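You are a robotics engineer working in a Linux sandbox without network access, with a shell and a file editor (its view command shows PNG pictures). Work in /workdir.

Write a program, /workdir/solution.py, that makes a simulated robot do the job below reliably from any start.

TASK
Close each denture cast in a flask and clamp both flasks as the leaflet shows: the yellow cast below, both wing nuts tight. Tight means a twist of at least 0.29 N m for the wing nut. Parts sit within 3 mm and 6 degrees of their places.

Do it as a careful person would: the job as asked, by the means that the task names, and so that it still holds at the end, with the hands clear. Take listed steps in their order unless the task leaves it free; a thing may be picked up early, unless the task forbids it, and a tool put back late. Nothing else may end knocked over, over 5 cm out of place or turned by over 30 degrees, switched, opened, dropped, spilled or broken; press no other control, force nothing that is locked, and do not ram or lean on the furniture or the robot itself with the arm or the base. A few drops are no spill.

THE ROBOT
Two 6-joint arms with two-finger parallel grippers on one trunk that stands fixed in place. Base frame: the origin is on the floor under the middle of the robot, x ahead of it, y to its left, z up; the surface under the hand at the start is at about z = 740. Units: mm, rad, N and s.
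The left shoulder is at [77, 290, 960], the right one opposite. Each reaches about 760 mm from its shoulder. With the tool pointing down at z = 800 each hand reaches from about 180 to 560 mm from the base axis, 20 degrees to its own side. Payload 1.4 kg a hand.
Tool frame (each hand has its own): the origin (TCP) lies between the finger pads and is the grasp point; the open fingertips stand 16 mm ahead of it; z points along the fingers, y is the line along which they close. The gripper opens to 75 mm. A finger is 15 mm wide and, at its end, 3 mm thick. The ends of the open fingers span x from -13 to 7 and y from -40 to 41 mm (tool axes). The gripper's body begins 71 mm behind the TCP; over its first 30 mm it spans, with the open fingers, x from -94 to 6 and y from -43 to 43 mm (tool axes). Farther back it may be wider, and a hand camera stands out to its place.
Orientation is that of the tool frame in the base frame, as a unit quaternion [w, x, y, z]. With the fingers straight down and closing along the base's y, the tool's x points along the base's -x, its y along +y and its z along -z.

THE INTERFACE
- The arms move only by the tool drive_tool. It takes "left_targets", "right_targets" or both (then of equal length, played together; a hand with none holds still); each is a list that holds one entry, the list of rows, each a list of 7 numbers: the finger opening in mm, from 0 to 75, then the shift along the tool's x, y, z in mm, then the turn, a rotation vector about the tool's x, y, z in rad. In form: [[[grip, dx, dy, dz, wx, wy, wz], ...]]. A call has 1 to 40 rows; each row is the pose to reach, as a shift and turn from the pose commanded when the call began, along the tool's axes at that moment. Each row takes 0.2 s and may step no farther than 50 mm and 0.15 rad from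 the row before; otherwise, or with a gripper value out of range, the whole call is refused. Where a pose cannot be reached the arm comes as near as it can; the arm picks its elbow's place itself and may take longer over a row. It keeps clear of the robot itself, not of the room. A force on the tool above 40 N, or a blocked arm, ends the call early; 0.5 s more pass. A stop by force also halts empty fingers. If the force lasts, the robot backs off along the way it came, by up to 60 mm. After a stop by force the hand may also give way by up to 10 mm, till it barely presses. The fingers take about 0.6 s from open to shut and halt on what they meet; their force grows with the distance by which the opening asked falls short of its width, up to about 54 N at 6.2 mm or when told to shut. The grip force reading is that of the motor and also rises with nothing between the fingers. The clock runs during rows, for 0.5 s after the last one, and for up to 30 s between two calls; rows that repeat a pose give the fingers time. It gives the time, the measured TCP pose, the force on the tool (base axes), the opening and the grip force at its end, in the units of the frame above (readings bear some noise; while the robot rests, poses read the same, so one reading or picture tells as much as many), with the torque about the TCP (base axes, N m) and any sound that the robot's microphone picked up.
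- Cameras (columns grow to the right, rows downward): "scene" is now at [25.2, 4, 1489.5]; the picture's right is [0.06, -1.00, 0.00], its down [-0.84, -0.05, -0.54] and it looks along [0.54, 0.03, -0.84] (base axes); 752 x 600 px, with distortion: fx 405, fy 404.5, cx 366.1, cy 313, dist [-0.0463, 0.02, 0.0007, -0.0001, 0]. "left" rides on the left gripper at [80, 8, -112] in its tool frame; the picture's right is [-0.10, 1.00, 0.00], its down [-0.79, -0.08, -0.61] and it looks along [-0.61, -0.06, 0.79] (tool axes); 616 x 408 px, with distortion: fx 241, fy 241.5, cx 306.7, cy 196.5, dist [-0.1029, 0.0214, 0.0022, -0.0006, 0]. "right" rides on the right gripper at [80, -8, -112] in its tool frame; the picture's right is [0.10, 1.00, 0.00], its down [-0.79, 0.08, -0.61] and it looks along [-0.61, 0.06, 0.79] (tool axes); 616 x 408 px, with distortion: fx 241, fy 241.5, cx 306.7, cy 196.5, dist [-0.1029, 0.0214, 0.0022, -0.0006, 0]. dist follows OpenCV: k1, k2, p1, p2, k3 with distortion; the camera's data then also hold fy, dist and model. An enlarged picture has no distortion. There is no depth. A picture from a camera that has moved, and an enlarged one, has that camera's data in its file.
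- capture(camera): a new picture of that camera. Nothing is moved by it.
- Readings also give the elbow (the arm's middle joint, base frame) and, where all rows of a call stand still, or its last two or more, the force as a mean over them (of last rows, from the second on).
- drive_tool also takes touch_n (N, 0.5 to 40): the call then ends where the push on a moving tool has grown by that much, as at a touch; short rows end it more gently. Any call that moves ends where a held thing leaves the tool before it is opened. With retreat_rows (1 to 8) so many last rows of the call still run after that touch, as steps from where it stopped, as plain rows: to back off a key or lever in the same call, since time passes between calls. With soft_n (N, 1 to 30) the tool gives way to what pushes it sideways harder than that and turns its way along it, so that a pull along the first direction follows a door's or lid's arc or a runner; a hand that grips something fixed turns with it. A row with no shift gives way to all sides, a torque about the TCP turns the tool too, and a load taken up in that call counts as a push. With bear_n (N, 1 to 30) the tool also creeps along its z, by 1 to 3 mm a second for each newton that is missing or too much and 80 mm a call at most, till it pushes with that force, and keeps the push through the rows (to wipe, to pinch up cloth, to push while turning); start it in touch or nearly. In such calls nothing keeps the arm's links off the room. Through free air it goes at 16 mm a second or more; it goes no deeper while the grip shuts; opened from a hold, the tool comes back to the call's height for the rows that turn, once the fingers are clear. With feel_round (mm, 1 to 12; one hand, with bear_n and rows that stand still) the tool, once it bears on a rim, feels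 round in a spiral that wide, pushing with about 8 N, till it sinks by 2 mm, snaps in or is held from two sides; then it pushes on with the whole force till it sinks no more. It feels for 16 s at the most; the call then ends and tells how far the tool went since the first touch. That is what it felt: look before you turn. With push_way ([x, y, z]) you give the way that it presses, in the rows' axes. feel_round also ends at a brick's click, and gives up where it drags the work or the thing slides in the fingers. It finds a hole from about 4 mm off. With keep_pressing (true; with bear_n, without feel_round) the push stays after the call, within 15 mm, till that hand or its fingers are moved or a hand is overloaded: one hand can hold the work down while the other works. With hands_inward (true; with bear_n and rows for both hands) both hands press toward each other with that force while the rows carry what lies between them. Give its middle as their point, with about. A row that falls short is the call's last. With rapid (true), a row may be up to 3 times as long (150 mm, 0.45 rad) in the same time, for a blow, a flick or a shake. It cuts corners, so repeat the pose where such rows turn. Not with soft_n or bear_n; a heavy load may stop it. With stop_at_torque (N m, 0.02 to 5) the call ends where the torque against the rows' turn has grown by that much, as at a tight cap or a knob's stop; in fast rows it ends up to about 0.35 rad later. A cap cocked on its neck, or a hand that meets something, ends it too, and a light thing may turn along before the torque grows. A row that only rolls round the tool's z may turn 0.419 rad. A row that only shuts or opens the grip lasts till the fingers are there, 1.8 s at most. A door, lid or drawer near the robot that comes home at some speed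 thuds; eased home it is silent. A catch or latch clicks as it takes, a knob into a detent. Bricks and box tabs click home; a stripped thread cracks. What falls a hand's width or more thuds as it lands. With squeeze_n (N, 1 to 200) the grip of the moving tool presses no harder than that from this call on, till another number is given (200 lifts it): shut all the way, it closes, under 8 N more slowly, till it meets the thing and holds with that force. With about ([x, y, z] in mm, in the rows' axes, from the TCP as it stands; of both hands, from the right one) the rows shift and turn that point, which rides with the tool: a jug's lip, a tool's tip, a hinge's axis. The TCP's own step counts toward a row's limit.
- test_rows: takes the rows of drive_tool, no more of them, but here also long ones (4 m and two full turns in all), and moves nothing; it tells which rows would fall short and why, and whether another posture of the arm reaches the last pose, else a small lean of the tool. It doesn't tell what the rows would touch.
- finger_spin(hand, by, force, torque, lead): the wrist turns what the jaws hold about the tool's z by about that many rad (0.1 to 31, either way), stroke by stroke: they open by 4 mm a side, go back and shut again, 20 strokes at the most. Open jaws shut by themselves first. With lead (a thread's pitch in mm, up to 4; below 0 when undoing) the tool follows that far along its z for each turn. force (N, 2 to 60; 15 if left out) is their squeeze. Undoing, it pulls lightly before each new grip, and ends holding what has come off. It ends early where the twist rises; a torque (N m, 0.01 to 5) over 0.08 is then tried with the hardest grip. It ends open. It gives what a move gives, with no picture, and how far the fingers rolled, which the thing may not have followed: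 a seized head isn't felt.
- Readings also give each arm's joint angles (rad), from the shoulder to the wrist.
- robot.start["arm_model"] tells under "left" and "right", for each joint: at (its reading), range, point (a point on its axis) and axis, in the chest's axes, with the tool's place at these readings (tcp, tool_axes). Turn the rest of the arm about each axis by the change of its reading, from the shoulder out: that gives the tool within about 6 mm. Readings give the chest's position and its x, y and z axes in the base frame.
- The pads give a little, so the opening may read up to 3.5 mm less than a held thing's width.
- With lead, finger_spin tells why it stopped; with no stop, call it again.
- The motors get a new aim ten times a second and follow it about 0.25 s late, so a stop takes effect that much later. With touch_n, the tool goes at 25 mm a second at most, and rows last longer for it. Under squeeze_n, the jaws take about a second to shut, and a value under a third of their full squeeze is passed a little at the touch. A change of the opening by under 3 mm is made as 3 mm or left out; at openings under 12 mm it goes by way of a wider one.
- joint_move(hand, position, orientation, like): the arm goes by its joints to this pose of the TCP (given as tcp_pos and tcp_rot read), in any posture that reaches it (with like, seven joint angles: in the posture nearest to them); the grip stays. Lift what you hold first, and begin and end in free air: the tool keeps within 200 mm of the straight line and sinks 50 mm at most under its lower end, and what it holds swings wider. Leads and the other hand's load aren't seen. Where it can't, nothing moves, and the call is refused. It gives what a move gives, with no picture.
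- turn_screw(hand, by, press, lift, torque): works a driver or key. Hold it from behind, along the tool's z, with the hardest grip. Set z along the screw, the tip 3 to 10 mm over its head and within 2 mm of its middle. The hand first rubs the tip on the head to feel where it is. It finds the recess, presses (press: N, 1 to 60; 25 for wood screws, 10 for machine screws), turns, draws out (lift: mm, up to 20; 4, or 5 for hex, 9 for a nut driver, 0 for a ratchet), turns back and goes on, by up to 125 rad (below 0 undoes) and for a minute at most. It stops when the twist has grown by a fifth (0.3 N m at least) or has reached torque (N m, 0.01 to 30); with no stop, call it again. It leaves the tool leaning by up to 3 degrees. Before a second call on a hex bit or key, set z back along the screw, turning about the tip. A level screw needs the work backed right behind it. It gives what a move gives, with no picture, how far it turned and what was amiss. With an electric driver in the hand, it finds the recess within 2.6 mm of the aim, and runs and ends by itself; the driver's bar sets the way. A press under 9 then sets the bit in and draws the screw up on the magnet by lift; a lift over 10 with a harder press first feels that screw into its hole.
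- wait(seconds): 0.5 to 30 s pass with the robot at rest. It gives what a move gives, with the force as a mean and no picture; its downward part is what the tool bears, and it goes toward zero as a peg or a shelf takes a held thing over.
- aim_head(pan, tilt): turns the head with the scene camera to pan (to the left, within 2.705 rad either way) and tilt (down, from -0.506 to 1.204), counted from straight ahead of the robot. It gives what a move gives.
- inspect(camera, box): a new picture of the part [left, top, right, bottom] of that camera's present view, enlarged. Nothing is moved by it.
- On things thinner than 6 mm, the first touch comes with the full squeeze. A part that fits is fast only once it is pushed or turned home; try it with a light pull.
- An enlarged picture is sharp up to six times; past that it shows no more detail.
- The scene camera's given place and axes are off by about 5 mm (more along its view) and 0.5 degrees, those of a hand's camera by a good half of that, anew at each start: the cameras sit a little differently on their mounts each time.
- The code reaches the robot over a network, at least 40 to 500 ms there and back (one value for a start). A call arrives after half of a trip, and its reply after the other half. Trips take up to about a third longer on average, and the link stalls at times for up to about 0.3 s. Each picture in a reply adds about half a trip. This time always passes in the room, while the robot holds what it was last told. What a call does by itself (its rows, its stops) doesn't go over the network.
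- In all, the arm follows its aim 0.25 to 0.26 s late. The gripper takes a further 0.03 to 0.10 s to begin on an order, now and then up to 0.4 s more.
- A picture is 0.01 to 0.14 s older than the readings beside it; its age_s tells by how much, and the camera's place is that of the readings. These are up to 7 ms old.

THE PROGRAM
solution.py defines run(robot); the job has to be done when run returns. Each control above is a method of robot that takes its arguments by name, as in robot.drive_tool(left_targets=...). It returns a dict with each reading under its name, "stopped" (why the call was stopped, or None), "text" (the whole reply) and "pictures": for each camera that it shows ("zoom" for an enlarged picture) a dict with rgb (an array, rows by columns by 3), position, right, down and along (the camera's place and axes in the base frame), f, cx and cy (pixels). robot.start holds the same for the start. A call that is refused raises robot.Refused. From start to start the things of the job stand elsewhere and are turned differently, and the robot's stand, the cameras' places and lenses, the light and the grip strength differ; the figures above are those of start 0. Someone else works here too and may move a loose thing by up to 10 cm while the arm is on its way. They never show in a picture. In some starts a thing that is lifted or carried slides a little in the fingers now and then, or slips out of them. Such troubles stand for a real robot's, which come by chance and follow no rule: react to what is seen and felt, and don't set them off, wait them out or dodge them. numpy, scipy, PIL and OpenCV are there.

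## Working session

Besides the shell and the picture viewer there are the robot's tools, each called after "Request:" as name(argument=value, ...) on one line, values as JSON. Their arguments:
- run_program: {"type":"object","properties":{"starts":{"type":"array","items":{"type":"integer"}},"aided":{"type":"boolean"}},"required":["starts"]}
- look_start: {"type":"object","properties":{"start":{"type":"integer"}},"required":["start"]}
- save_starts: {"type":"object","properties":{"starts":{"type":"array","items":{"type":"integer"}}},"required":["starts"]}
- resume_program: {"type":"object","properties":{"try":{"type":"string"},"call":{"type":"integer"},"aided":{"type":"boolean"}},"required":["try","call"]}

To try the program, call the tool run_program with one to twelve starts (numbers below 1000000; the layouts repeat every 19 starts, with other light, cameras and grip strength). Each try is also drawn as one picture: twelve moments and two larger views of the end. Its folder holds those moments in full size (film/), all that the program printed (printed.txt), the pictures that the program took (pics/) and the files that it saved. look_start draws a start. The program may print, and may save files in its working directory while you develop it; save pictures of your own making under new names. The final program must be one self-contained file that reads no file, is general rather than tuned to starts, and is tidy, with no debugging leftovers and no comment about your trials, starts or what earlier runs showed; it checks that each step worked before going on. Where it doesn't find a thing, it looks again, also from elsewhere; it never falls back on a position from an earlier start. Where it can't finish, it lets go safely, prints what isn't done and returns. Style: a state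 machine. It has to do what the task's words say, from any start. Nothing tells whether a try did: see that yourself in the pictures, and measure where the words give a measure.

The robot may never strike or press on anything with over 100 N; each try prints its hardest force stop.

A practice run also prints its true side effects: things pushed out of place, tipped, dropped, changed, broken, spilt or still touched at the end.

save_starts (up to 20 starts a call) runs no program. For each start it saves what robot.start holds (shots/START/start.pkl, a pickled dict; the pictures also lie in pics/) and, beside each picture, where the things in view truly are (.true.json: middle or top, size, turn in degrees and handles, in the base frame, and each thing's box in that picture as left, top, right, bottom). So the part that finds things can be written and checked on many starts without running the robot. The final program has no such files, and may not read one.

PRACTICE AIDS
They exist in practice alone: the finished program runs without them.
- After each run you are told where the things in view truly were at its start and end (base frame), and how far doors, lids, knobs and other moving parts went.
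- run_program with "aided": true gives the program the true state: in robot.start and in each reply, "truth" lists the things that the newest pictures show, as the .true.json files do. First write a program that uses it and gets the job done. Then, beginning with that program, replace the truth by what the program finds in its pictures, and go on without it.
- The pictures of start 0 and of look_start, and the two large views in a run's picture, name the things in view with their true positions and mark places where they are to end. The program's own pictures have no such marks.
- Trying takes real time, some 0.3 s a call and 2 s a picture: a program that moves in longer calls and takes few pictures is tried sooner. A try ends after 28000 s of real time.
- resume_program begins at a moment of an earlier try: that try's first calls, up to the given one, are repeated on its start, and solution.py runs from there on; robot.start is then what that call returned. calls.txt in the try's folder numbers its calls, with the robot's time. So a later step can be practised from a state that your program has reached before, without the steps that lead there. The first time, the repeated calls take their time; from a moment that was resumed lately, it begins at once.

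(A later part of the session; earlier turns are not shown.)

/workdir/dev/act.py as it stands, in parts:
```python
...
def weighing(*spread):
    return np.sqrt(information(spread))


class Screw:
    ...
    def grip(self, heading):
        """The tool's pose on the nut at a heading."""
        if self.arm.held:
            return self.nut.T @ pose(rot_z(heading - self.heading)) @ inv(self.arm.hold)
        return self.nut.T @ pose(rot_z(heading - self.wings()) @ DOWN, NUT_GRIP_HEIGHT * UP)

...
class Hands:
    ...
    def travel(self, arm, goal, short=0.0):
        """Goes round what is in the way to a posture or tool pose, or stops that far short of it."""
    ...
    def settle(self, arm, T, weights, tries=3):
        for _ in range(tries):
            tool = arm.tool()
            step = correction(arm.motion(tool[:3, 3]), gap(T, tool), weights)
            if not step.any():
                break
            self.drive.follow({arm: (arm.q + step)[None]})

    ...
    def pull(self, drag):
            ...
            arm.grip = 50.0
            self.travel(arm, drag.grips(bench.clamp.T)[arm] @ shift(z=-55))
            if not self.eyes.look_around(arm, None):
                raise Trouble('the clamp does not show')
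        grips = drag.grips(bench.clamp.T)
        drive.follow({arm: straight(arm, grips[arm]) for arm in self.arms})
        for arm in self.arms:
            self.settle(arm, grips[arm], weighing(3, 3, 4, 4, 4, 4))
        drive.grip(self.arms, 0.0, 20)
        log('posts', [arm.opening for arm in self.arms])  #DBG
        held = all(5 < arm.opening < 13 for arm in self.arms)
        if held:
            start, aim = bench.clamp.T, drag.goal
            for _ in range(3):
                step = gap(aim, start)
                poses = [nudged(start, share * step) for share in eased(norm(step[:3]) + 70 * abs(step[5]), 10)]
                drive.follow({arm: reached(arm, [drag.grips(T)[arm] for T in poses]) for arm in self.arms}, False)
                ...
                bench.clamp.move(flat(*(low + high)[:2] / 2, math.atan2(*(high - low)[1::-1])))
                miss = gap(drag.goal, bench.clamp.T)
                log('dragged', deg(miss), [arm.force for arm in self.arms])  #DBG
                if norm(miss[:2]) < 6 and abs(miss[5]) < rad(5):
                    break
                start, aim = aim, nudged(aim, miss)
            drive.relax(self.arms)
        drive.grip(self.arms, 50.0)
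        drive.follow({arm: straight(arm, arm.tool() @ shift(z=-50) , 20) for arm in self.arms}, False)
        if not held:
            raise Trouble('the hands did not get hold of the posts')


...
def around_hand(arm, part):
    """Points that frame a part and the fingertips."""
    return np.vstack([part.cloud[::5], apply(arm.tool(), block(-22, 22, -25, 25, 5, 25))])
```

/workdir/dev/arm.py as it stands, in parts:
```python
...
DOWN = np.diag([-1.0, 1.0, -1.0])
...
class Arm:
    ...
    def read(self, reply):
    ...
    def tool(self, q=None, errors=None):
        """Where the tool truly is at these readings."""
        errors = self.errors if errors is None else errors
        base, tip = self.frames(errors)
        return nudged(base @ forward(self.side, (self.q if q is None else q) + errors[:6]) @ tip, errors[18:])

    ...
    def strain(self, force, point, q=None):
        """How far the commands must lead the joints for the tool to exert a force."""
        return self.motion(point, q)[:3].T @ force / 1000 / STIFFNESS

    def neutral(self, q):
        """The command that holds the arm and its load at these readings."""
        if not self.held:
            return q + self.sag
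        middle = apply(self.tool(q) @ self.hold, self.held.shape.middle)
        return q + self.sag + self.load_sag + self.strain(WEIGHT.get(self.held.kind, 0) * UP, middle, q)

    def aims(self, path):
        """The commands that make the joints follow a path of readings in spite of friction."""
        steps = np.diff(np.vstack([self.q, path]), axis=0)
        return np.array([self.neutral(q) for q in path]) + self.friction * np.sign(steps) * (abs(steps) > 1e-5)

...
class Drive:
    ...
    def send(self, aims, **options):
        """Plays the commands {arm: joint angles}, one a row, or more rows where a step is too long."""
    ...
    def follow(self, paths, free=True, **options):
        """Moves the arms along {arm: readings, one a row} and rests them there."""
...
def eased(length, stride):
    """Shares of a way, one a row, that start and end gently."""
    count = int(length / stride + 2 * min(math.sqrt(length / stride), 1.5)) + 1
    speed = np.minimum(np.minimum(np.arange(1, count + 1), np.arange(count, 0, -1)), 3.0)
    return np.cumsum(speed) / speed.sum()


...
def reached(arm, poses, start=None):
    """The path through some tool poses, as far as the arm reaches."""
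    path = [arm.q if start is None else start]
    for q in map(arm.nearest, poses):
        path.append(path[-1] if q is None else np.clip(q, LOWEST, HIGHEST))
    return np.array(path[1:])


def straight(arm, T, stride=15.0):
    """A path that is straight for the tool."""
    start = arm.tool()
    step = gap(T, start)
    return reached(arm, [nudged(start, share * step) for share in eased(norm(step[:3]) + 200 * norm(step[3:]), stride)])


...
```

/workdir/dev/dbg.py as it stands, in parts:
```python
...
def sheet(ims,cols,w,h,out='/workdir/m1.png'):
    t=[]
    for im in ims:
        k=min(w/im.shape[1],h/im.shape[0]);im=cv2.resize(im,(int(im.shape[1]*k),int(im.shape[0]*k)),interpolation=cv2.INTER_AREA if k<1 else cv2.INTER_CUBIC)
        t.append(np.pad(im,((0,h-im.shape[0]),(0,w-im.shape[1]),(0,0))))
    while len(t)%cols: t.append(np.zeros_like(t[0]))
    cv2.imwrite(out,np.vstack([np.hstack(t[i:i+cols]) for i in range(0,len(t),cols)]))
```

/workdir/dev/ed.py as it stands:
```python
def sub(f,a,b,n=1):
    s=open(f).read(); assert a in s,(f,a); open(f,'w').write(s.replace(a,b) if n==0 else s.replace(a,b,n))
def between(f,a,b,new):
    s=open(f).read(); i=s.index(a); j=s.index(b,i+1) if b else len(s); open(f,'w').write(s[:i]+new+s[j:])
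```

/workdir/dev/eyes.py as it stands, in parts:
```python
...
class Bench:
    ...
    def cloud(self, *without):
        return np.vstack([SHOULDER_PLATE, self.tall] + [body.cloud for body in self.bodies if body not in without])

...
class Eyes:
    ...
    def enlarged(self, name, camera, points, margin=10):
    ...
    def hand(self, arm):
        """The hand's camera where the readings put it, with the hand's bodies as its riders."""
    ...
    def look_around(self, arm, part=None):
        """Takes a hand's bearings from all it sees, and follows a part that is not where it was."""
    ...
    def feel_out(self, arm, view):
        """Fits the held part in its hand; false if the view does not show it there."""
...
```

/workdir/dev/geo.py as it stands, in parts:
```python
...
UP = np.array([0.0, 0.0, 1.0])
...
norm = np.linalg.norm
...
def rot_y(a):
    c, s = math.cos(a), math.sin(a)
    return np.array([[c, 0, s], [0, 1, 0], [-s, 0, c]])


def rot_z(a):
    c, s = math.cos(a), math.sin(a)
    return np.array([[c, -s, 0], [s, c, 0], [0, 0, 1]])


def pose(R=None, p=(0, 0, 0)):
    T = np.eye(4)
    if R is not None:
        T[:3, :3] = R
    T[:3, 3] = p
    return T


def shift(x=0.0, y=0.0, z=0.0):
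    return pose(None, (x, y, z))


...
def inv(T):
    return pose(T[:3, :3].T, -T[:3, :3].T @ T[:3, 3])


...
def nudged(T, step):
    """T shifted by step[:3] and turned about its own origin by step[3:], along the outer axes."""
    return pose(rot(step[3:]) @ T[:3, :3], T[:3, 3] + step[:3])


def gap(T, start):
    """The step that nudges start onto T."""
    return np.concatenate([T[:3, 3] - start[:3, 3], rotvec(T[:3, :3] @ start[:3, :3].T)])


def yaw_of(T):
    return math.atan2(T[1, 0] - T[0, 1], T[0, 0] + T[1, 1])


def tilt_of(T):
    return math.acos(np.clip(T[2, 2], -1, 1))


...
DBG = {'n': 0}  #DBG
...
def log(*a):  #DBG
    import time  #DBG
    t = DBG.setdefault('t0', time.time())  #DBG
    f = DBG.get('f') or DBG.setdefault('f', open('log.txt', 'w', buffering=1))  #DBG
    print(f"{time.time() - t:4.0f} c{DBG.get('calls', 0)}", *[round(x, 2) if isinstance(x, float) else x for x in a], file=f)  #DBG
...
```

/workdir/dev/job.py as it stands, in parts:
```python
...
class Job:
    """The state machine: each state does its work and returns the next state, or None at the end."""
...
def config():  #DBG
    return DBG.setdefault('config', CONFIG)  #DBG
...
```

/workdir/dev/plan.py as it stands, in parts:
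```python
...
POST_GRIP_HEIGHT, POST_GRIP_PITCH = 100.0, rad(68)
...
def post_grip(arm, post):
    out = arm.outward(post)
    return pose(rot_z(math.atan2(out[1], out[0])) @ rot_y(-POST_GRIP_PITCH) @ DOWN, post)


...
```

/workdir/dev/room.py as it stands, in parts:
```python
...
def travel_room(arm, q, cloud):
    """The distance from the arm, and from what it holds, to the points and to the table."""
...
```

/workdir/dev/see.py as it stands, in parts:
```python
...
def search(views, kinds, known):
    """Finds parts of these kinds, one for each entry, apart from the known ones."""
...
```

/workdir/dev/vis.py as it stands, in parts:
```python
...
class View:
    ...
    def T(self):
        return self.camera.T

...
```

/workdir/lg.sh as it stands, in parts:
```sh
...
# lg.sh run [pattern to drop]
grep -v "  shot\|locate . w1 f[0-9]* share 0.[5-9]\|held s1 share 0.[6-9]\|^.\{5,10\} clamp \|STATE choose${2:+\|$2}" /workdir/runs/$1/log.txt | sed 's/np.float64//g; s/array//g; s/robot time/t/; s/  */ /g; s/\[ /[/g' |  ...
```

```bash
cd /workdir/dev; cat build.sh; cat x1.py | head -20; cat > x2.py <<'E'
def experiment(job):
    h=job.hands;bench,drive,drag=h.bench,h.drive,job.drag
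    for arm in h.arms:
        arm.grip = 50.0
        h.travel(arm, drag.grips(bench.clamp.T)[arm] @ shift(z=-55))
        h.eyes.look_around(arm, None)
    grips = {a:T@shift(z=6) for a,T in drag.grips(bench.clamp.T).items()}
    drive.follow({arm: straight(arm, grips[arm]) for arm in h.arms})
    for arm in h.arms: h.settle(arm, grips[arm], weighing(3, 3, 4, 4, 4, 4))
    drive.grip(h.arms, 0.0, 35)
    def tell(w):
        h.eyes.robot.capture(camera='left')
        log(w,[(a.tool()[:3,3],a.force,a.opening) for a in h.arms],[(t['centre'],t['yaw'],t['tilt']) for t in DBG['truth'] if 'clamp' in t['name']])
    tell('gripped')
    q0={a:a.q for a in h.arms};z0=[a.tool()[2,3] for a in h.arms]
    for F in (1,2,3,4,5,6,7,8,10,12):
        drive.send({a:[a.neutral(q0[a])+a.strain(F*UP,a.tool()[:3,3])]*2 for a in h.arms})
        tell(F)
        if min(a.tool()[2,3]-z for a,z in zip(h.arms,z0))>15: break
    for F in range(F-1,-1,-1):
        drive.send({a:[a.neutral(q0[a])+a.strain(F*UP,a.tool()[:3,3])]*2 for a in h.arms})
        tell(F)
Job.experiment=experiment
E
./build.sh "cap=900, resume='/workdir/runs/027_start4/ck79_pull.pkl', state='experiment'" x2.py; ls ../runs/027_start4/ck79*
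```

```text
#!/bin/bash
# build.sh 'config dict' | final
cd /workdir/dev
cat geo.py mdl.py parts.py vis.py arm.py room.py see.py eyes.py plan.py act.py job.py | grep -v '^from \(geo\|mdl\|parts\|vis\|arm\|room\|see\|eyes\|plan\|act\|job\) import' > /workdir/solution.py
if [ "$1" = final ]; then python3 - <<'P'
import re
s=''.join(l for l in open('/workdir/solution.py') if '#DBG' not in l)
open('/workdir/solution.py','w').write(re.sub(r'\n{4,}','\n\n\n',s).rstrip()+'\n')
P
else [ -n "$2" ] && cat $2 >> /workdir/solution.py; echo "CONFIG = dict($1)  #DBG" >> /workdir/solution.py; fi
python3 -m py_compile /workdir/solution.py
def about(T, point, angle, drop=0.0):
    return shift(*point - drop * UP) @ pose(rot_z(angle)) @ shift(*-point) @ T
def nuts(): return [(t['centre'],t['yaw'],t['tilt'],t['foot_top_z']) for t in DBG['truth'] if ('nut' in t['name'] or 'yoke' in t['name']) and t['centre'][2]>800]
def exp(self):
    h=self.hands; m=self.move; arm=m.arm; d=h.drive
    def see():
        v=self.eyes.look_at(arm,self.bench.stack,np.vstack([around_hand(arm,nut),apply(nut.T,block(-35,35,-35,35,-25,0))]))
        if v: self.eyes.judge(v,nut)
        log('nut',nut.T[:3,3],math.degrees(yaw_of(nut.T)),nuts())
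    nut=arm.held
    post=min([apply(self.bench.clamp.T,(x,0,195)) for x in POSTS],key=lambda p:norm(p-nut.middle))
    N=arm.tool()@arm.hold
    yaw=yaw_of(N);z=N[2,3]
    top=flat(*post[:2],yaw,z)@inv(arm.hold)
    tight=0
    for k in range(26):
        slow=z<925.2
        parts=4 if slow else 1
        for p in range(parts):
            path=np.array([arm.nearest(about(top,post,-(p+s)*math.pi/parts,.75*(p+s)/parts)) for s in eased(math.pi/parts,0.11 if slow or k==0 else .33)])
../runs/027_start4/ck79_choose.pkl
../runs/027_start4/ck79_pull.pkl
```

Request:
resume_program(try="027_start4", call=79, aided=true)

```text
start 4: the program ran to its end; ended at 669 s after 298 calls; force stops 0; side effects: none; picture: runs/028_start4/film.png
truly, at the start (base frame, mm): flask clamp middle [481.0, -187.0, 838.0], turned 15.0 degrees; flask bottom middle [351.0, 29.0, 753.0], turned -91.0 degrees; yellow denture cast middle [321.0, -511.0, 753.0], turned 9.0 degrees; flask ring middle [323.0, 194.0, 756.0], turned -15.0 degrees; flask lid middle [352.0, -397.0, 745.0], turned -104.0 degrees; flask bottom middle [519.0, 31.0, 753.0], turned -157.0 degrees; blue denture cast middle [506.0, -518.0, 753.0], turned 105.0 degrees; flask ring middle [466.0, 181.0, 756.0], turned -15.0 degrees; flask lid middle [493.0, -363.0, 745.0], turned 173.0 degrees; pressure plate middle [323.0, -199.0, 745.0], turned -76.0 degrees; red yoke middle [611.0, -382.0, 746.0], turned -69.0 degrees; green spring middle [561.0, 216.0, 755.0], turned -80.0 degrees; green spring middle [442.0, -54.0, 755.0], turned -177.0 degrees; wing nut middle [624.0, -35.0, 751.0], turned -118.0 degrees; wing nut middle [618.0, 230.0, 751.0], turned -40.0 degrees
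truly, at the end (base frame, mm): flask clamp middle [478.0, -133.0, 838.0], turned -21.0 degrees; flask bottom middle [387.0, 305.0, 753.0], turned -61.0 degrees; yellow denture cast middle [321.0, -511.0, 753.0], turned 9.0 degrees; flask ring middle [323.0, 194.0, 756.0], turned -15.0 degrees; flask lid middle [352.0, -397.0, 745.0], turned -104.0 degrees; flask bottom middle [519.0, 31.0, 753.0], turned -157.0 degrees; blue denture cast middle [506.0, -518.0, 753.0], turned 105.0 degrees; flask ring middle [466.0, 181.0, 756.0], turned -15.0 degrees; flask lid middle [493.0, -363.0, 745.0], turned 173.0 degrees; pressure plate middle [420.0, -504.0, 745.0], turned 74.0 degrees; red yoke middle [611.0, -382.0, 746.0], turned -69.0 degrees; green spring middle [561.0, 216.0, 755.0], turned -80.0 degrees; green spring middle [446.0, -292.0, 755.0], turned 153.0 degrees; wing nut middle [624.0, -35.0, 751.0], turned -118.0 degrees; wing nut middle [618.0, 230.0, 751.0], turned -40.0 degrees
experiment: stopped in row 2 (left hand): the arm was blocked; the commanded pose is now the measured one
pull: stopped in row 24 (left hand): the held thing left the tool; the commanded pose is now the measured one
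pull: the hands did not get hold of the posts
pull: the hands did not get hold of the posts
pull: the hands did not get hold of the posts
pull: the hands did not get hold of the posts
pull: stopped in row 1 (left hand): the arm was blocked (hand on something outside); the commanded pose is now the measured one
pull: the clamp does not show
pull: the clamp does not show
pull: stopped in row 3 (left hand): the arm was blocked (hand on something outside); the commanded pose is now the measured one
pull: the hands did not get hold of the posts
pull: the hands did not get hold of the posts
pull: the hands did not get hold of the posts
pull: the hands did not get hold of the posts
pull: the hands did not get hold of the posts
pull: the hands did not get hold of the posts
pull: the hands did not get hold of the posts
pull: the hands did not get hold of the posts
pull: the hands did not get hold of the posts
pull: the hands did not get hold of the posts
pull: the hands did not get hold of the posts
pull: the hands did not get hold of the posts
pull: the hands did not get hold of the posts
pull: the hands did not get hold of the posts
pull: the hands did not get hold of the posts
pull: the hands did not get hold of the posts
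pull: the hands did not get hold of the posts
pull: the hands did not get hold of the posts
pull: the hands did not get hold of the posts
pull: the hands did not get hold of the posts
pull: the hands did not get hold of the posts
Not done: the bottom is not on; the yellow cast is not on; the ring is not on; the lid is not on; the bottom is not on; the blue cast is not on; the ring is not on; the lid is not on; the plate is not on; the spring is not on; the spring is not on; the yoke is not on; the nut is not on; the nut is not on
```

```bash
cd /workdir; head -60 runs/028_start4/log.txt | grep -v shot | sed 's/array//g; s/  */ /g' | cut -c1-220
```

```text
 0 c79 STATE experiment robot time None
 7 c81 f l n23 [-1.5 5.5 -6.4 21.7 -7.4 3.4] mm [-2.8 -0.5 -5.2] None [ 1.6 0.1 -0.2]
 8 c82 locate l w1 f241 share 0.72 seen 653 [-1.3 1.6 -2.8 0.2 0.3 0.0]
 15 c83 f r n30 [ 2.2 -16.4 4.0 11.6 0.2 -2.5] mm [-1.5 0.5 1.4] None [-1.1 -0.6 2.4]
 17 c84 locate r w1 f241 share 0.81 seen 733 [-2.1 -0.4 -2.1 0.0 0.1 -0.1]
 19 c85 f l n8 [ 1.8 -16.5 25.7 -7.4 -1.9 -6.7] mm [-1.6 3.1 1.4] None [-2.9 2.2 -0.3]
 19 c85 f r n8 [ 3.1 3.2 -3.1 -0.1 -7.2 6.0] mm [ 0.8 -0.1 -0.3] None [ 0.6 -0.1 -2.5]
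 22 c87 gripped [(([ 551.7, -167.9, 839.4]), ([-3.4, 2.1, 1.3]), 9.2), (([ 424.3, -200.8, 837.3]), ([ 1.2, 0.0, -0.3]), 8.5)] [([481.0, -187.0, 838.0], 15.0, 0)]
 25 c89 1 [(([ 551.1, -168.6, 840.0]), ([-0.2, -0.1, -0.8]), 9.2), (([ 424.9, -201.9, 837.5]), ([-0.3, 0.2, -0.5]), 8.5)] [([481.0, -187.0, 838.0], 15.0, 0)]
 27 c91 2 [(([ 551.5, -168.5, 840.5]), ([ 0.6, -1.0, -0.5]), 9.2), (([ 424.8, -201.1, 837.7]), ([ 0.2, -0.6, 0.8]), 8.5)] [([481.0, -187.0, 838.0], 15.0, 0)]
 33 c93 3 [(([ 551.7, -168.4, 840.8]), ([ 1.4, -1.0, -2.4]), 9.2), (([ 425.1, -201.8, 838.0]), ([-1.8, 0.6, 0.2]), 8.5)] [([481.0, -187.0, 838.0], 15.0, 0)]
 38 c95 4 [(([ 551.8, -168.5, 841.2]), ([-0.4, -0.3, -2.6]), 9.2), (([ 425.3, -201.8, 838.2]), ([-1.5, -1.4, -0.9]), 8.5)] [([481.0, -187.0, 838.0], 15.0, 0)]
 41 c97 5 [(([ 552.1, -168.5, 842.0]), ([-2.2, 1.2, -3.6]), 9.2), (([ 425.5, -202.0, 838.4]), ([-0.8, 1.5, -4.7]), 8.5)] [([481.0, -187.0, 838.0], 15.0, 0)]
 44 c99 6 [(([ 552.2, -168.7, 842.5]), ([-1.9, 2.4, -4.5]), 9.2), (([ 425.7, -202.0, 838.5]), ([-0.6, 1.0, -2.9]), 8.5)] [([481.0, -187.0, 838.0], 15.0, 0)]
 46 c100 STOPPED time: 197.7
left_tcp_pos: [554.8, -169.1, 838.8]
left_tcp_rot: [0.506, 0.302, 0.778, -0.218]
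left_ft_force: [0.4, -1.2, 0.1]
left_wrist_torque: [0.04, 0.06, -0.06]
left_opening: 9.2
left_finger_force: 35.5
left_joint angles: [0.752, 1.075, 0.0, 1.196, -0.295, 1.548, 0.026]
left_elbow: [244.0, 128.0, 1086.2]
right_tcp_pos: [428.6, -203.9, 828.9]
right_tcp_rot: [0.54, -0.135, 0.828, 0.064]
right_ft_
 48 c102 TROUBLE Stopped('stopped in row 2 (left hand): the arm was blocked; the commanded pose is now the measured one')
 48 c102 STATE recover robot time 199.2
 54 c105 f l n6 [ 1.3 19.0 1.3 2.1 0.6 0.3] mm [ -1.0 2.5 -13.6] None [ 1.7 -2.2 -0.9]
 58 c108 f r n6 [-0.6 3.1 -6.3 -2.1 -0.1 0.1] mm [2.2 0.3 1.3] None [-0.8 0.8 0.1]
 58 c108 STATE choose robot time 207.1
 58 c108 clamp [ 483.6 -184.5] 15.25 reach 676.1
 58 c108 STATE pull robot time 207.1
 61 c109 f l n7 [ 2.1 19.3 -6.6 10.8 3.2 -2.9] mm [ 0.3 2.6 -11.2] None [ 2.2 -1.1 -0.7]
 62 c110 locate l w1 f241 share 0.68 seen 612 [-0.3 0.5 -0.5 0.1 0.0 0.1]
 64 c111 f r n6 [-6.0 0.3 5.2 -7.1 4.9 -1.0] mm [-0.7 -1.3 -0.2] None [-0.8 -0.1 0.0]
 65 c112 locate r w1 f241 share 0.80 seen 744 [-0.8 -0.3 -0.2 -0.0 -0.0 -0.0]
 67 c113 f l n7 [ 2.9 -7.0 15.7 -5.3 0.8 2.1] mm [-0.3 3.1 -1.0] None [-1.1 1.2 0.5]
 67 c113 f r n7 [-1.7 10.4 -2.1 -8.6 1.2 0.1] mm [ 0.7 -0.3 -1.4] None [ 1.1 0.0 -2.2]
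 70 c114 posts [9.9, 9.4]
 78 c115 STOPPED time: 225.0
left_tcp_pos: [419.8, -9.6, 838.3]
left_tcp_rot: [0.513, 0.276, 0.787, -0.204]
left_ft_force: [0.2, -0.6, -0.4]
left_wrist_torque: [0.01, -0.01, -0.02]
left_opening: 0.0
left_finger_force: 2.7
left_joint angles: [0.703, 0.499, 0.0, 2.367, -0.894, 1.56, 0.037]
left_elbow: [171.2, 204.9, 1191.9]
right_tcp_pos: [373.0, -152.3, 830.1]
right_tcp_rot: [0.53, -0.208, 0.815, 0.106]
right_ft_fo
 80 c117 TROUBLE Stopped('stopped in row 24 (left hand): the held thing left the tool; the commanded pose is now the measured one')
 80 c117 STATE recover robot time 226.6
 83 c121 STATE choose robot time 230.0
 83 c121 clamp [ 483.6 -184.5] 15.25 reach 676.1
```

```bash
cd /workdir/dev; cat > x2.py <<'E'
def experiment(job):
  try:
    C=config();h=job.hands;bench,drive,drag=h.bench,h.drive,job.drag
    globals()['POST_GRIP_HEIGHT']=C.get('z',100)
    for arm in h.arms:
        arm.grip = 50.0
        h.travel(arm, drag.grips(bench.clamp.T)[arm] @ shift(z=-55))
        h.eyes.look_around(arm, None)
    G=lambda T:{a:g@shift(z=C.get('deep',0)) for a,g in drag.grips(T).items()}
    grips = G(bench.clamp.T)
    drive.follow({arm: straight(arm, grips[arm]) for arm in h.arms})
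    for arm in h.arms: h.settle(arm, grips[arm], weighing(3, 3, 4, 4, 4, 4))
    drive.grip(h.arms, 0.0, C.get('sq',20))
    def tell(w,T):
        p=h.eyes.robot.capture(camera='scene')['pictures']['scene'];cv2.imwrite(f'x{w:02d}.png',p['rgb'][:,:,::-1])
        log(w,'X',T[:2,3],round(math.degrees(yaw_of(T))),[(t['centre'],t['yaw'],t['tilt']) for t in DBG['truth'] if 'clamp' in t['name']],[(a.tool()[:3,3]-G(T)[a][:3,3],a.force,a.opening) for a in h.arms])
    start=bench.clamp.T;tell(0,start)
    step = gap(drag.goal, start)
    poses = [nudged(start, share * step) for share in eased(norm(step[:3]) + 70 * abs(step[5]), 10)]
    for k in range(0,len(poses),4):
        P=poses[k:k+4];paths={arm: reached(arm, [G(T)[arm] for T in P]) for arm in h.arms}
        drive.send({a:a.aims(p)+[a.strain(C.get('up',0)*UP,a.tool(q)[:3,3],q) for q in p] for a,p in paths.items()})
        tell(k+4,P[-1])
  except Exception as e:
    log('EXC',repr(e))
  raise SystemExit
Job.experiment=experiment
E
./build.sh "cap=900, resume='/workdir/runs/027_start4/ck79_pull.pkl', state='experiment'" x2.py
```

```text
(no output)
```

Request:
resume_program(try="027_start4", call=79, aided=true)

```text
start 4: the program ran to its end; ended at 202 s after 20 calls; force stops 0; side effects: fl clamp is still touched; picture: runs/029_start4/film.png
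truly, at the start (base frame, mm): flask clamp middle [481.0, -187.0, 838.0], turned 15.0 degrees; flask bottom middle [351.0, 29.0, 753.0], turned -91.0 degrees; yellow denture cast middle [321.0, -511.0, 753.0], turned 9.0 degrees; flask ring middle [323.0, 194.0, 756.0], turned -15.0 degrees; flask lid middle [352.0, -397.0, 745.0], turned -104.0 degrees; flask bottom middle [519.0, 31.0, 753.0], turned -157.0 degrees; blue denture cast middle [506.0, -518.0, 753.0], turned 105.0 degrees; flask ring middle [466.0, 181.0, 756.0], turned -15.0 degrees; flask lid middle [493.0, -363.0, 745.0], turned 173.0 degrees; pressure plate middle [323.0, -199.0, 745.0], turned -76.0 degrees; red yoke middle [611.0, -382.0, 746.0], turned -69.0 degrees; green spring middle [561.0, 216.0, 755.0], turned -80.0 degrees; green spring middle [442.0, -54.0, 755.0], turned -177.0 degrees; wing nut middle [624.0, -35.0, 751.0], turned -118.0 degrees; wing nut middle [618.0, 230.0, 751.0], turned -40.0 degrees
truly, at the end (base frame, mm): flask clamp middle [412.0, -110.0, 838.0], turned 47.0 degrees; flask bottom middle [387.0, 305.0, 753.0], turned -61.0 degrees; yellow denture cast middle [321.0, -511.0, 753.0], turned 9.0 degrees; flask ring middle [323.0, 194.0, 756.0], turned -15.0 degrees; flask lid middle [352.0, -397.0, 745.0], turned -104.0 degrees; flask bottom middle [519.0, 31.0, 753.0], turned -157.0 degrees; blue denture cast middle [506.0, -518.0, 753.0], turned 105.0 degrees; flask ring middle [466.0, 181.0, 756.0], turned -15.0 degrees; flask lid middle [493.0, -363.0, 745.0], turned 173.0 degrees; pressure plate middle [420.0, -504.0, 745.0], turned 74.0 degrees; red yoke middle [611.0, -382.0, 746.0], turned -69.0 degrees; green spring middle [561.0, 216.0, 755.0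], turned -80.0 degrees; green spring middle [446.0, -292.0, 755.0], turned 153.0 degrees; wing nut middle [624.0, -35.0, 751.0], turned -118.0 degrees; wing nut middle [618.0, 230.0, 751.0], turned -40.0 degrees; leaflet middle [801.0, -144.0, 873.0], turned -83.0 degrees
```

```bash
cd /workdir; grep " X \|EXC" runs/029_start4/log.txt | sed 's/array//g; s/  */ /g; s/[(]//g; s/[)]//g' | cut -c1-220; cd dev; python3 - <<'E'
from dbg import *
import glob
sheet([cv2.imread(f)[150:520,200:620] for f in sorted(glob.glob('/workdir/runs/029_start4/x*.png'))][:8],4,400,352)
E
```

```text
 22 c88 0 X [ 483.6 -184.5] 15 [[481.0, -187.0, 838.0], 15.0, 0] [[-0.2, 1.0, 2.8], [-3.4, 2.0, -0.1], 9.9, [ 1.0, -0.0, 0.5], [2.6, 0.8, 0.5], 9.4]
 25 c90 4 X [ 470.6 -169.1] 22 [[472.0, -178.0, 838.0], 19.0, 0] [[ 4.2, -6.3, 3.2], [ 7.2, -8.0, -2.7], 9.9, [ 3.3, -1.3, 1.1], [ 6.5, -1.3, -3.6], 9.5]
 28 c92 8 X [ 453.3 -148.5] 32 [[456.0, -158.0, 840.0], 28.0, 2] [[ 4.4, -5.5, 3.7], [ 6.0, -6.8, 0.3], 9.7, [ 3.6, -1.2, 3.1], [ 6.3, -0.7, -6.2], 9.4]
 31 c94 12 X [ 436.0 -128.0] 41 [[442.0, -139.0, 841.0], 36.0, 3] [[ 6.8, -6.7, 3.5], [ 5.1, -7.6, 0.4], 9.7, [ 4.8, -2.4, 4.1], [ 5.0, -0.5, -4.5], 9.4]
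 34 c96 16 X [ 418.6 -107.4] 50 [[426.0, -121.0, 841.0], 44.0, 4] [[ 6.4, -6.2, 2.9], [ 5.4, -5.9, 0.3], 9.9, [ 4.5, -4.0, 4.5], [ 5.1, 0.8, -5.3], 9.5]
 39 c99 EXC Stopped'stopped in row 4 left hand: the held thing left the tool; the commanded pose is now the measured one'
```

View /workdir/m1.png

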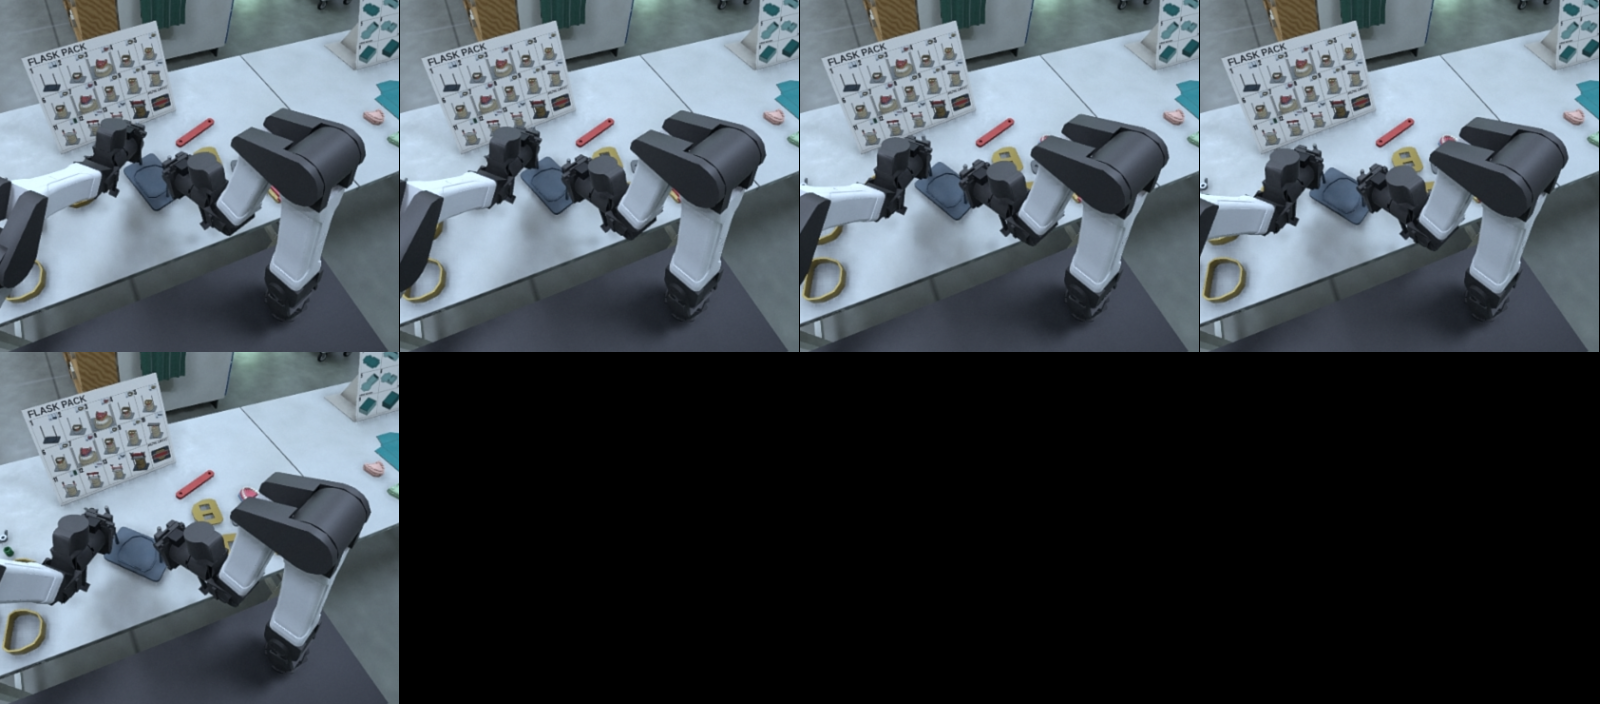

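```bash
cd /workdir/dev; ./build.sh "cap=900, resume='/workdir/runs/027_start4/ck79_pull.pkl', state='experiment', sq=200, deep=10" x2.py
```

```text
(no output)
```

Request:
resume_program(try="027_start4", call=79, aided=true)

```text
start 4: the program ran to its end; ended at 201 s after 26 calls; force stops 0; side effects: fl clamp is still touched; picture: runs/030_start4/film.png
truly, at the start (base frame, mm): flask clamp middle [481.0, -187.0, 838.0], turned 15.0 degrees; flask bottom middle [351.0, 29.0, 753.0], turned -91.0 degrees; yellow denture cast middle [321.0, -511.0, 753.0], turned 9.0 degrees; flask ring middle [323.0, 194.0, 756.0], turned -15.0 degrees; flask lid middle [352.0, -397.0, 745.0], turned -104.0 degrees; flask bottom middle [519.0, 31.0, 753.0], turned -157.0 degrees; blue denture cast middle [506.0, -518.0, 753.0], turned 105.0 degrees; flask ring middle [466.0, 181.0, 756.0], turned -15.0 degrees; flask lid middle [493.0, -363.0, 745.0], turned 173.0 degrees; pressure plate middle [323.0, -199.0, 745.0], turned -76.0 degrees; red yoke middle [611.0, -382.0, 746.0], turned -69.0 degrees; green spring middle [561.0, 216.0, 755.0], turned -80.0 degrees; green spring middle [442.0, -54.0, 755.0], turned -177.0 degrees; wing nut middle [624.0, -35.0, 751.0], turned -118.0 degrees; wing nut middle [618.0, 230.0, 751.0], turned -40.0 degrees
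truly, at the end (base frame, mm): flask clamp middle [345.0, -24.0, 838.0], turned 88.0 degrees; flask bottom middle [387.0, 305.0, 753.0], turned -61.0 degrees; yellow denture cast middle [321.0, -511.0, 753.0], turned 9.0 degrees; flask ring middle [323.0, 194.0, 756.0], turned -15.0 degrees; flask lid middle [352.0, -397.0, 745.0], turned -104.0 degrees; flask bottom middle [519.0, 31.0, 753.0], turned -157.0 degrees; blue denture cast middle [506.0, -518.0, 753.0], turned 105.0 degrees; flask ring middle [466.0, 181.0, 756.0], turned -15.0 degrees; flask lid middle [493.0, -363.0, 745.0], turned 173.0 degrees; pressure plate middle [420.0, -504.0, 745.0], turned 74.0 degrees; red yoke middle [611.0, -382.0, 746.0], turned -69.0 degrees; green spring middle [561.0, 216.0, 755.0], turned -80.0 degrees; green spring middle [446.0, -292.0, 755.0], turned 153.0 degrees; wing nut middle [624.0, -35.0, 751.0], turned -118.0 degrees; wing nut middle [618.0, 230.0, 751.0], turned -40.0 degrees; leaflet middle [801.0, -144.0, 873.0], turned -83.0 degrees
```

```bash
cd /workdir; grep " X \|EXC" runs/030_start4/log.txt | sed 's/array//g; s/  */ /g; s/[(]//g; s/[)]//g' | cut -c1-220
```

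```text
 19 c87 0 X [ 483.6 -184.5] 15 [[481.0, -187.0, 838.0], 15.0, 0] [[-1.7, 2.5, 2.0], [-1.3, 1.5, 0.6], 8.6, [2.5, 0.1, 1.9], [ 0.4, 0.6, -0.4], 7.7]
 22 c89 4 X [ 470.6 -169.1] 22 [[471.0, -178.0, 839.0], 17.0, 1] [[ 3.7, -9.3, 3.6], [ 7.7, -8.4, -3.1], 8.6, [2.1, 1.0, 3.1], [ 5.8, -0.4, -3.1], 7.7]
 25 c91 8 X [ 453.3 -148.5] 32 [[454.0, -157.0, 839.0], 27.0, 2] [[ 5.4, -7.1, 3.8], [ 4.5, -7.6, -2.5], 8.5, [3.0, 1.2, 3.9], [ 6.6, 0.9, -1.9], 7.6]
 28 c93 12 X [ 436.0 -128.0] 41 [[436.0, -136.0, 839.0], 37.0, 1] [[ 4.8, -6.1, 2.9], [ 5.5, -6.6, -4.2], 8.5, [2.2, 0.6, 3.4], [ 6.3, 1.9, -0.2], 7.6]
 32 c95 16 X [ 418.6 -107.4] 50 [[419.0, -114.0, 840.0], 46.0, 2] [[ 6.3, -5.4, 3.3], [ 7.1, -8.8, -4.8], 8.6, [1.7, 1.9, 4.6], [ 4.2, 1.8, -6.0], 7.6]
 35 c97 20 X [401.3 -86.8] 60 [[399.0, -93.0, 839.0], 55.0, 1] [[ 4.3, -3.9, 1.9], [ 4.7, -5.8, -4.5], 8.5, [-0.8, 2.7, 3.4], [ 4.8, 1.4, -4.2], 7.6]
 38 c99 24 X [384.0 -66.3] 69 [[386.0, -71.0, 839.0], 67.0, 1] [[ 5.7, -0.8, 1.5], [ 6.5, -5.1, -5.2], 8.5, [6.4, 2.1, 2.6], [ 2.1, -2.5, 3.0], 7.4]
 41 c101 28 X [366.7 -45.7] 78 [[368.0, -50.0, 839.0], 76.0, 1] [[ 4.8, -2.8, 1.1], [ 6.3, -5.5, -4.8], 8.5, [4.9, 3.0, 2.6], [ 1.6, -0.5, 1.5], 7.2]
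 45 c103 32 X [349.3 -25.1] 88 [[350.0, -29.0, 838.0], 85.0, 0] [[ 4.7, -2.0, 0.2], [ 6.7, -4.7, -5.5], 8.5, [3.4, 3.3, 1.6], [ 1.6, -1.5, 1.7], 7.2]
 47 c105 36 X [345.0 -20.0] 90 [[345.0, -24.0, 838.0], 88.0, 0] [[ 3.9, -2.1, 0.2], [ 7.5, -5.5, -6.6], 8.3, [3.7, 3.2, 1.7], [-2.6, -5.1, 6.3], 7.2]
```

```bash
cd /workdir/dev; python3 - <<'E'
from ed import *
sub('plan.py',"    return pose(rot_z(math.atan2(out[1], out[0])) @ rot_y(-POST_GRIP_PITCH) @ DOWN, post)","    return pose(rot_z(math.atan2(out[1], out[0])) @ rot_y(-POST_GRIP_PITCH) @ DOWN, post) @ shift(z=10)")
sub('act.py',"drive.grip(self.arms, 0.0, 20)","drive.grip(self.arms, 0.0)")
sub('act.py',"drag.grips(bench.clamp.T)[arm] @ shift(z=-55))","drag.grips(bench.clamp.T)[arm] @ shift(z=-62))")
sub('act.py',"arm.tool() @ shift(z=-50) , 20)","arm.tool() @ shift(z=-58), 20)")
E
cd ..; grep -v "shot\|locate\|^right_\|^left_\(tcp_rot\|wrist\|joint\|elbow\)" runs/027_start8/log.txt | sed 's/np.float64//g; s/array//g; s/robot time/t/; s/  */ /g; s/\[ /[/g' | cut -c1-170 | awk '/STATE pull/{f=1} f' | sed -n 18,110p
```

```text
 229 c88 STATE choose t 180.2
 229 c88 clamp [363.5 -3.4] -90.86 reach 384.88
 231 c88 MOVE ('bottom', 'left', (4.0), 'p', 0, ([481.0, 429.0]), ([480.0, 430.0]))
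 231 c88 STATE take t 180.2
 235 c89 f l n17 [-5.2 -6.8 3.5 -14.3 -0.9 4.8] mm [3.5 -2.0 1.5] None [-2.6 -0.7 0.6]
 238 c91 f l n8 [2.9 -3.6 6.9 2.2 3.6 -5.5] mm [-2.5 1.6 0.3] None [-1.9 0.1 -0.1]
 240 c93 f l n1 [1.5 -0.3 -0.3 2.5 -1.7 -0.9] mm [-0.5 0.3 0.2] None [-0.2 -0.3 -0.9]
 242 c94 f l n6 [5.2 -3.2 -4.2 4.3 -2.8 -0.4] mm [0.6 1.8 2.2] None [-1.5 0.6 0.4]
 243 c95 f l n1 [0.7 0.0 -0.2 0.9 -0.1 0.9] mm [-0.2 0.2 0.1] None [-1.5 -0.5 0.5]
 243 c95 at grasp [0.3 0.2 -0.1 0.6 -0.5 -0.2]
 244 c96 gripped bottom 7.2 of 7.1 force 52.7
 248 c97 f l n6 [-1.2 21.3 -5.3 4.9 -7.4 0.2] mm [-2.6 -2.2 -7.5] bottom [3.1 0.6 -6.7]
 248 c98 held s1 share 0.79 seen 269 [-0.2 0.2 -0.4 -0.3 -0.0 0.2]
 248 c98 STATE set_down t 198.1
 261 c100 f l n29 [0.4 -1.1 -11.5 10.2 0.4 -5.7] mm [0.7 0.6 3.3] bottom [-3.6 -1.2 -5.2]
 265 c102 f l n8 [1.1 -12.6 3.4 3.1 -5.7 1.8] mm [0.8 -0.1 5.3] bottom [-2.0 -0.8 -4.7]
 269 c105 f l n7 [1.0 11.0 6.1 -3.3 0.3 -0.3] mm [-2.5 -0.4 -6.6] None [-2.2 -1.2 0.2]
 269 c106 STATE choose t 212.8
 269 c106 clamp [363.5 -3.4] -90.86 reach 384.88
 270 c106 MOVE ('bottom', 'left', (1.6), 'p', -10, ([481.0, 429.0]), True)
 270 c106 STATE take t 212.8
 276 c108 f l n25 [-1.0 16.6 -7.4 8.6 2.7 4.4] mm [-1.8 -0.3 -4.4] None [1.5 -0.4 -0.4]
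 278 c110 f l n8 [-0.7 -7.1 4.7 -2.0 -6.4 -4.4] mm [0.4 -1.1 1.5] None [-2.4 -0.1 1.5]
 280 c112 f l n6 [-0.2 1.3 -2.2 -1.0 2.3 3.0] mm [0.6 0.2 -0.1] None [-1.8 -0.2 0.0]
 280 c112 at grasp [-0.3 0.6 0.0 -0.2 0.0 -0.2]
 281 c113 gripped bottom 8.0 of 7.1 force 53.2
 284 c114 f l n6 [-0.3 10.1 5.3 -4.1 -23.1 0.1] mm [-2.1 -4.1 -6.2] bottom [-0.7 -0.2 -5.9]
 285 c115 held s1 share 0.89 seen 253 [-3.2 -0.0 1.2 -0.3 1.0 1.9]
 285 c115 STATE put_on t 229.1
 301 c116 STOPPED time: 238.9
left_tcp_pos: [383.6, 103.0, 1014.7]
left_ft_force: [0.5, -0.2, 0.6]
left_opening: 0.0
left_finger_force: 38.6
 302 c117 TROUBLE Stopped('stopped in row 23 (left hand): the held thing left the tool; the commanded pose is now the measured one')
 302 c117 STATE recover t 239.7
 303 c119 STATE survey t 241.5
 308 c121 f l n30 [5.0 -4.6 -6.5 -1.8 -3.8 -9.0] mm [-0.5 1.9 3.0] None [0.2 0.4 0.7]
 313 c124 survey missing ['bottom']
 322 c130 survey missing ['bottom']
 329 c136 survey missing ['bottom']
 329 c136 STATE choose t 258.9
 329 c136 clamp [363.5 -4.3] -90.87 reach 385.5
 330 c136 MOVE ('bottom', 'left', (4.1), 'p', 0, ([513.0, 144.0]), ([480.0, 430.0]))
 330 c136 STATE take t 258.9
 335 c137 f l n17 [-5.9 6.6 -5.8 -5.6 1.4 -4.9] mm [1.3 -2.7 -1.6] None [-0.1 -0.9 -0.2]
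 338 c139 f l n8 [-2.9 -4.8 6.9 -1.8 -1.3 -4.5] mm [-1.7 -1.1 0.5] None [-2.2 -0.2 -0.4]
 339 c141 f l n1 [0.6 -0.8 0.3 -1.4 -5.2 1.4] mm [0.3 -0.7 0.5] None [-0.6 -0.4 0.4]
 341 c142 f l n6 [-2.5 -3.3 3.6 1.7 3.4 -0.1] mm [-1.2 -0.3 0.5] None [-0.9 1.3 -1.2]
 341 c142 at grasp [0.7 1.1 -0.5 -0.1 -0.2 0.1]
 342 c143 gripped bottom 7.4 of 7.1 force 53.4
 345 c144 f l n6 [-1.4 13.5 6.6 -4.3 13.7 -6.5] mm [-3.3 2.5 -7.7] bottom [0.0 0.2 -5.5]
 346 c145 held s1 share 0.72 seen 273 [-1.3 -0.3 -0.2 0.4 -0.2 -1.0]
 346 c145 STATE set_down t 276.1
 354 c146 STOPPED time: 281.8
left_tcp_pos: [492.7, 311.7, 845.7]
left_ft_force: [-1.1, -0.4, 0.4]
left_opening: 0.0
left_finger_force: 40.7
 354 c147 TROUBLE Stopped('stopped in row 19 (left hand): the held thing left the tool; the commanded pose is now the measured one')
 354 c147 STATE recover t 282.6
 356 c149 STATE survey t 284.3
 359 c150 f l n14 [4.9 -12.3 -6.6 7.7 -1.9 -12.0] mm [-2.0 -0.5 4.7] None [-0.4 -1.6 -0.9]
 364 c153 survey missing ['bottom', 'bottom', 'nut']
 374 c159 survey missing ['bottom', 'bottom', 'nut']
 384 c165 survey missing ['bottom', 'bottom', 'nut']
 384 c165 STATE choose t 299.6
 384 c165 clamp [363.5 -4.3] -90.87 reach 385.5
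 384 c165 MOVE None
 384 c165 RAKE None
 384 c165 STATE survey t 299.6
 390 c168 survey missing ['bottom', 'bottom', 'nut']
 400 c174 survey missing ['bottom', 'bottom', 'nut']
 410 c180 survey missing ['bottom', 'bottom', 'nut']
 410 c180 STATE choose t 313.4
 410 c180 clamp [363.5 -4.4] -90.92 reach 385.54
 410 c180 MOVE None
 410 c180 RAKE None
 410 c180 STATE survey t 313.4
 417 c183 survey missing ['bottom', 'bottom', 'nut']
 427 c189 survey missing ['bottom', 'bottom', 'nut']
 436 c195 survey missing ['bottom', 'bottom', 'nut']
 436 c195 STATE choose t 327.0
 436 c195 clamp [363.5 -4.3] -90.92 reach 385.53
 436 c195 MOVE None
 436 c195 RAKE None
 436 c195 STATE give_up t 327.0
 436 c195 STATE finish t 327.0
```

```bash
cd /workdir; python3 - <<'E'
import re,glob,numpy as np
for run in sorted(glob.glob('runs/0[12][0-9]_*')):
    try: L=open(run+'/log.txt').read().splitlines()
    except: continue
    n=0;out=[];kind=None;first=False
    for l in L:
        m=re.search(r'gripped (.*?) [\d.]+ of',l)
        if m: n+=1;kind=m.group(1);first=True
        m=re.search(r'c(\d+)\s+held s(\S+) share (\S+) seen \d+ \[(.*)\]',l)
        if m and float(m.group(3))>.5:
            g=np.array(m.group(4).split(),float)
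            if np.linalg.norm(g[:3])>(3.5 if first else 1.5) or np.linalg.norm(g[3:])>(4 if first else 2): out.append(f"   c{m.group(1)} {kind} {'first' if first else 'LATER'} {g}")
            first=False
        if 'STOPPED' in l: out.append('   STOP '+l[:12]+str(kind))
    if n: print(run,n);print('\n'.join(out[:7])) if out else 0
E
```

```text
runs/015_start7 1
runs/016_start7 2
   c86 yellow cast first [ 2.6 -0.1 -2.   0.6 -1.2  4.5]
runs/018_start7 5
   c88 yellow cast first [-7.9  4.2 -0.2 -0.7  1.3 13.7]
   c224 blue cast LATER [ 1.2  0.1  0.2 -0.2  3.3 -0.1]
runs/019_start7 7
   c338 spring LATER [ 0.7  0.  -2.   0.1  0.6 -0. ]
   c445 spring LATER [-3.3  0.2 -0.1  0.2 -5.6 -0. ]
runs/020_start7 2
runs/021_start7 1
runs/025_start7 1
runs/026_start0 1
runs/026_start1 1
runs/026_start2 1
runs/026_start3 2
runs/026_start4 1
runs/026_start5 1
runs/027_start0 20
   c55 bottom first [-3.3  0.3  0.8  0.1  0.  -4.1]
   c109 ring first [-6.5 -0.5  0.7  0.1 -0.4  5.4]
   c370 plate LATER [-1.4  0.1  0.1 -0.2 -5.3  0.1]
   c404 spring first [-1.9 -1.1  3.8  2.1 -5.8 -1.3]
   c424 spring LATER [-1.6  0.5  0.8 -0.4 -1.5 -0. ]
   c430 spring LATER [ 2.8  0.6 -1.4 -0.7  3.2 -0. ]
   c444 spring first [-3.3  0.2  4.  -0.   1.5 -0.3]
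runs/027_start1 33
   c55 bottom first [-3.3 -0.2  1.3  0.2 -0.   0.5]
runs/027_start12 31
   c131 ring first [-7.9 -0.9  1.4  0.7 -0.1  6.3]
   c183 bottom first [-6.8 -0.7  0.1 -0.8 -0.1  6.4]
runs/027_start13 4
   STOP  247 c90 STOnut
   STOP  264 c99 STOnut
runs/027_start3 34
   c68 bottom first [-6.9 -0.9  0.2  0.4 -0.4 -4.9]
runs/027_start4 3
   STOP  258 c88 STOspring
   STOP  327 c123 STspring
   STOP  388 c151 STspring
runs/027_start5 3
   STOP  196 c73 STOnut
runs/027_start8 6
   STOP  301 c116 STbottom
   STOP  354 c146 STbottom
```

```bash
cd /workdir/dev; cat > x3.py <<'E'
def experiment(job):
  try:
    h=job.hands;m=job.move;arm=m.arm;drive=h.drive
    log('grasp',m.grasp.T[:3,3],m.grasp.pitch,'q',arm.q*57.3)
    follow=drive.follow
    def pieces(paths,free=True,**o):
        p=paths[arm]
        for k in range(0,len(p),4):
            follow({arm:p[k:k+4]},free,**o)
            h.eyes.feel_out(arm, h.eyes.enlarged(arm.name, h.eyes.hand(arm), around_hand(arm, arm.held)))
            T=arm.tool()@arm.hold
            log('X',k,arm.tool()[:3,3],'tilt',math.degrees(tilt_of(T)),'q',arm.q*57.3,arm.opening,'room',travel_room(arm,arm.q,h.bench.cloud()))
    drive.follow=pieces
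    h.travel(arm, shift(z=28) @ m.goal @ inv(arm.hold))
  except Exception as e:
    log('EXC',repr(e))
  raise SystemExit
Job.experiment=experiment
E
./build.sh "cap=900, resume='/workdir/runs/027_start8/ck145_set_down.pkl', state='experiment'" x3.py
```

```text
(no output)
```

Request:
resume_program(try="027_start8", call=145, aided=true)

```text
start 8: the program ran to its end; ended at 285 s after 8 calls; force stops 0; side effects: none; picture: runs/031_start8/film.png
truly, at the start (base frame, mm): flask clamp middle [503.0, -32.0, 838.0], turned -93.0 degrees; flask bottom middle [399.0, 130.0, 753.0], turned -90.0 degrees; yellow denture cast middle [382.0, -403.0, 753.0], turned 140.0 degrees; flask ring middle [405.0, 345.0, 756.0], turned 77.0 degrees; flask lid middle [394.0, -248.0, 745.0], turned -170.0 degrees; flask bottom middle [517.0, 145.0, 753.0], turned 178.0 degrees; blue denture cast middle [596.0, -384.0, 753.0], turned -14.0 degrees; flask ring middle [569.0, 266.0, 756.0], turned 97.0 degrees; flask lid middle [519.0, -254.0, 745.0], turned 85.0 degrees; pressure plate middle [365.0, -75.0, 745.0], turned -99.0 degrees; red yoke middle [630.0, -233.0, 746.0], turned -105.0 degrees; green spring middle [624.0, -22.0, 755.0], turned 103.0 degrees; green spring middle [330.0, 54.0, 755.0], turned 91.0 degrees; wing nut middle [453.0, 247.0, 751.0], turned 8.0 degrees; wing nut middle [667.0, 310.0, 751.0], turned 73.0 degrees
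truly, at the end (base frame, mm): flask clamp middle [367.0, -4.0, 838.0], turned -91.0 degrees; flask bottom middle [382.0, 115.0, 762.0], turned -38.0 degrees; yellow denture cast middle [382.0, -403.0, 753.0], turned 140.0 degrees; flask ring middle [405.0, 345.0, 756.0], turned 77.0 degrees; flask lid middle [394.0, -248.0, 745.0], turned -170.0 degrees; flask bottom middle [486.0, 254.0, 772.0], turned 93.0 degrees; blue denture cast middle [596.0, -384.0, 753.0], turned -14.0 degrees; flask ring middle [569.0, 266.0, 756.0], turned 97.0 degrees; flask lid middle [519.0, -254.0, 745.0], turned 85.0 degrees; pressure plate middle [482.0, -410.0, 745.0], turned 111.0 degrees; red yoke middle [630.0, -233.0, 746.0], turned -105.0 degrees; green spring middle [624.0, -22.0, 755.0], turned 103.0 degrees; green spring middle [394.0, 219.0, 755.0], turned 121.0 degrees; wing nut middle [433.0, 263.0, 750.0], turned -13.0 degrees; wing nut middle [667.0, 310.0, 751.0], turned 73.0 degrees; leaflet middle [797.0, -1.0, 873.0], turned -95.0 degrees
```

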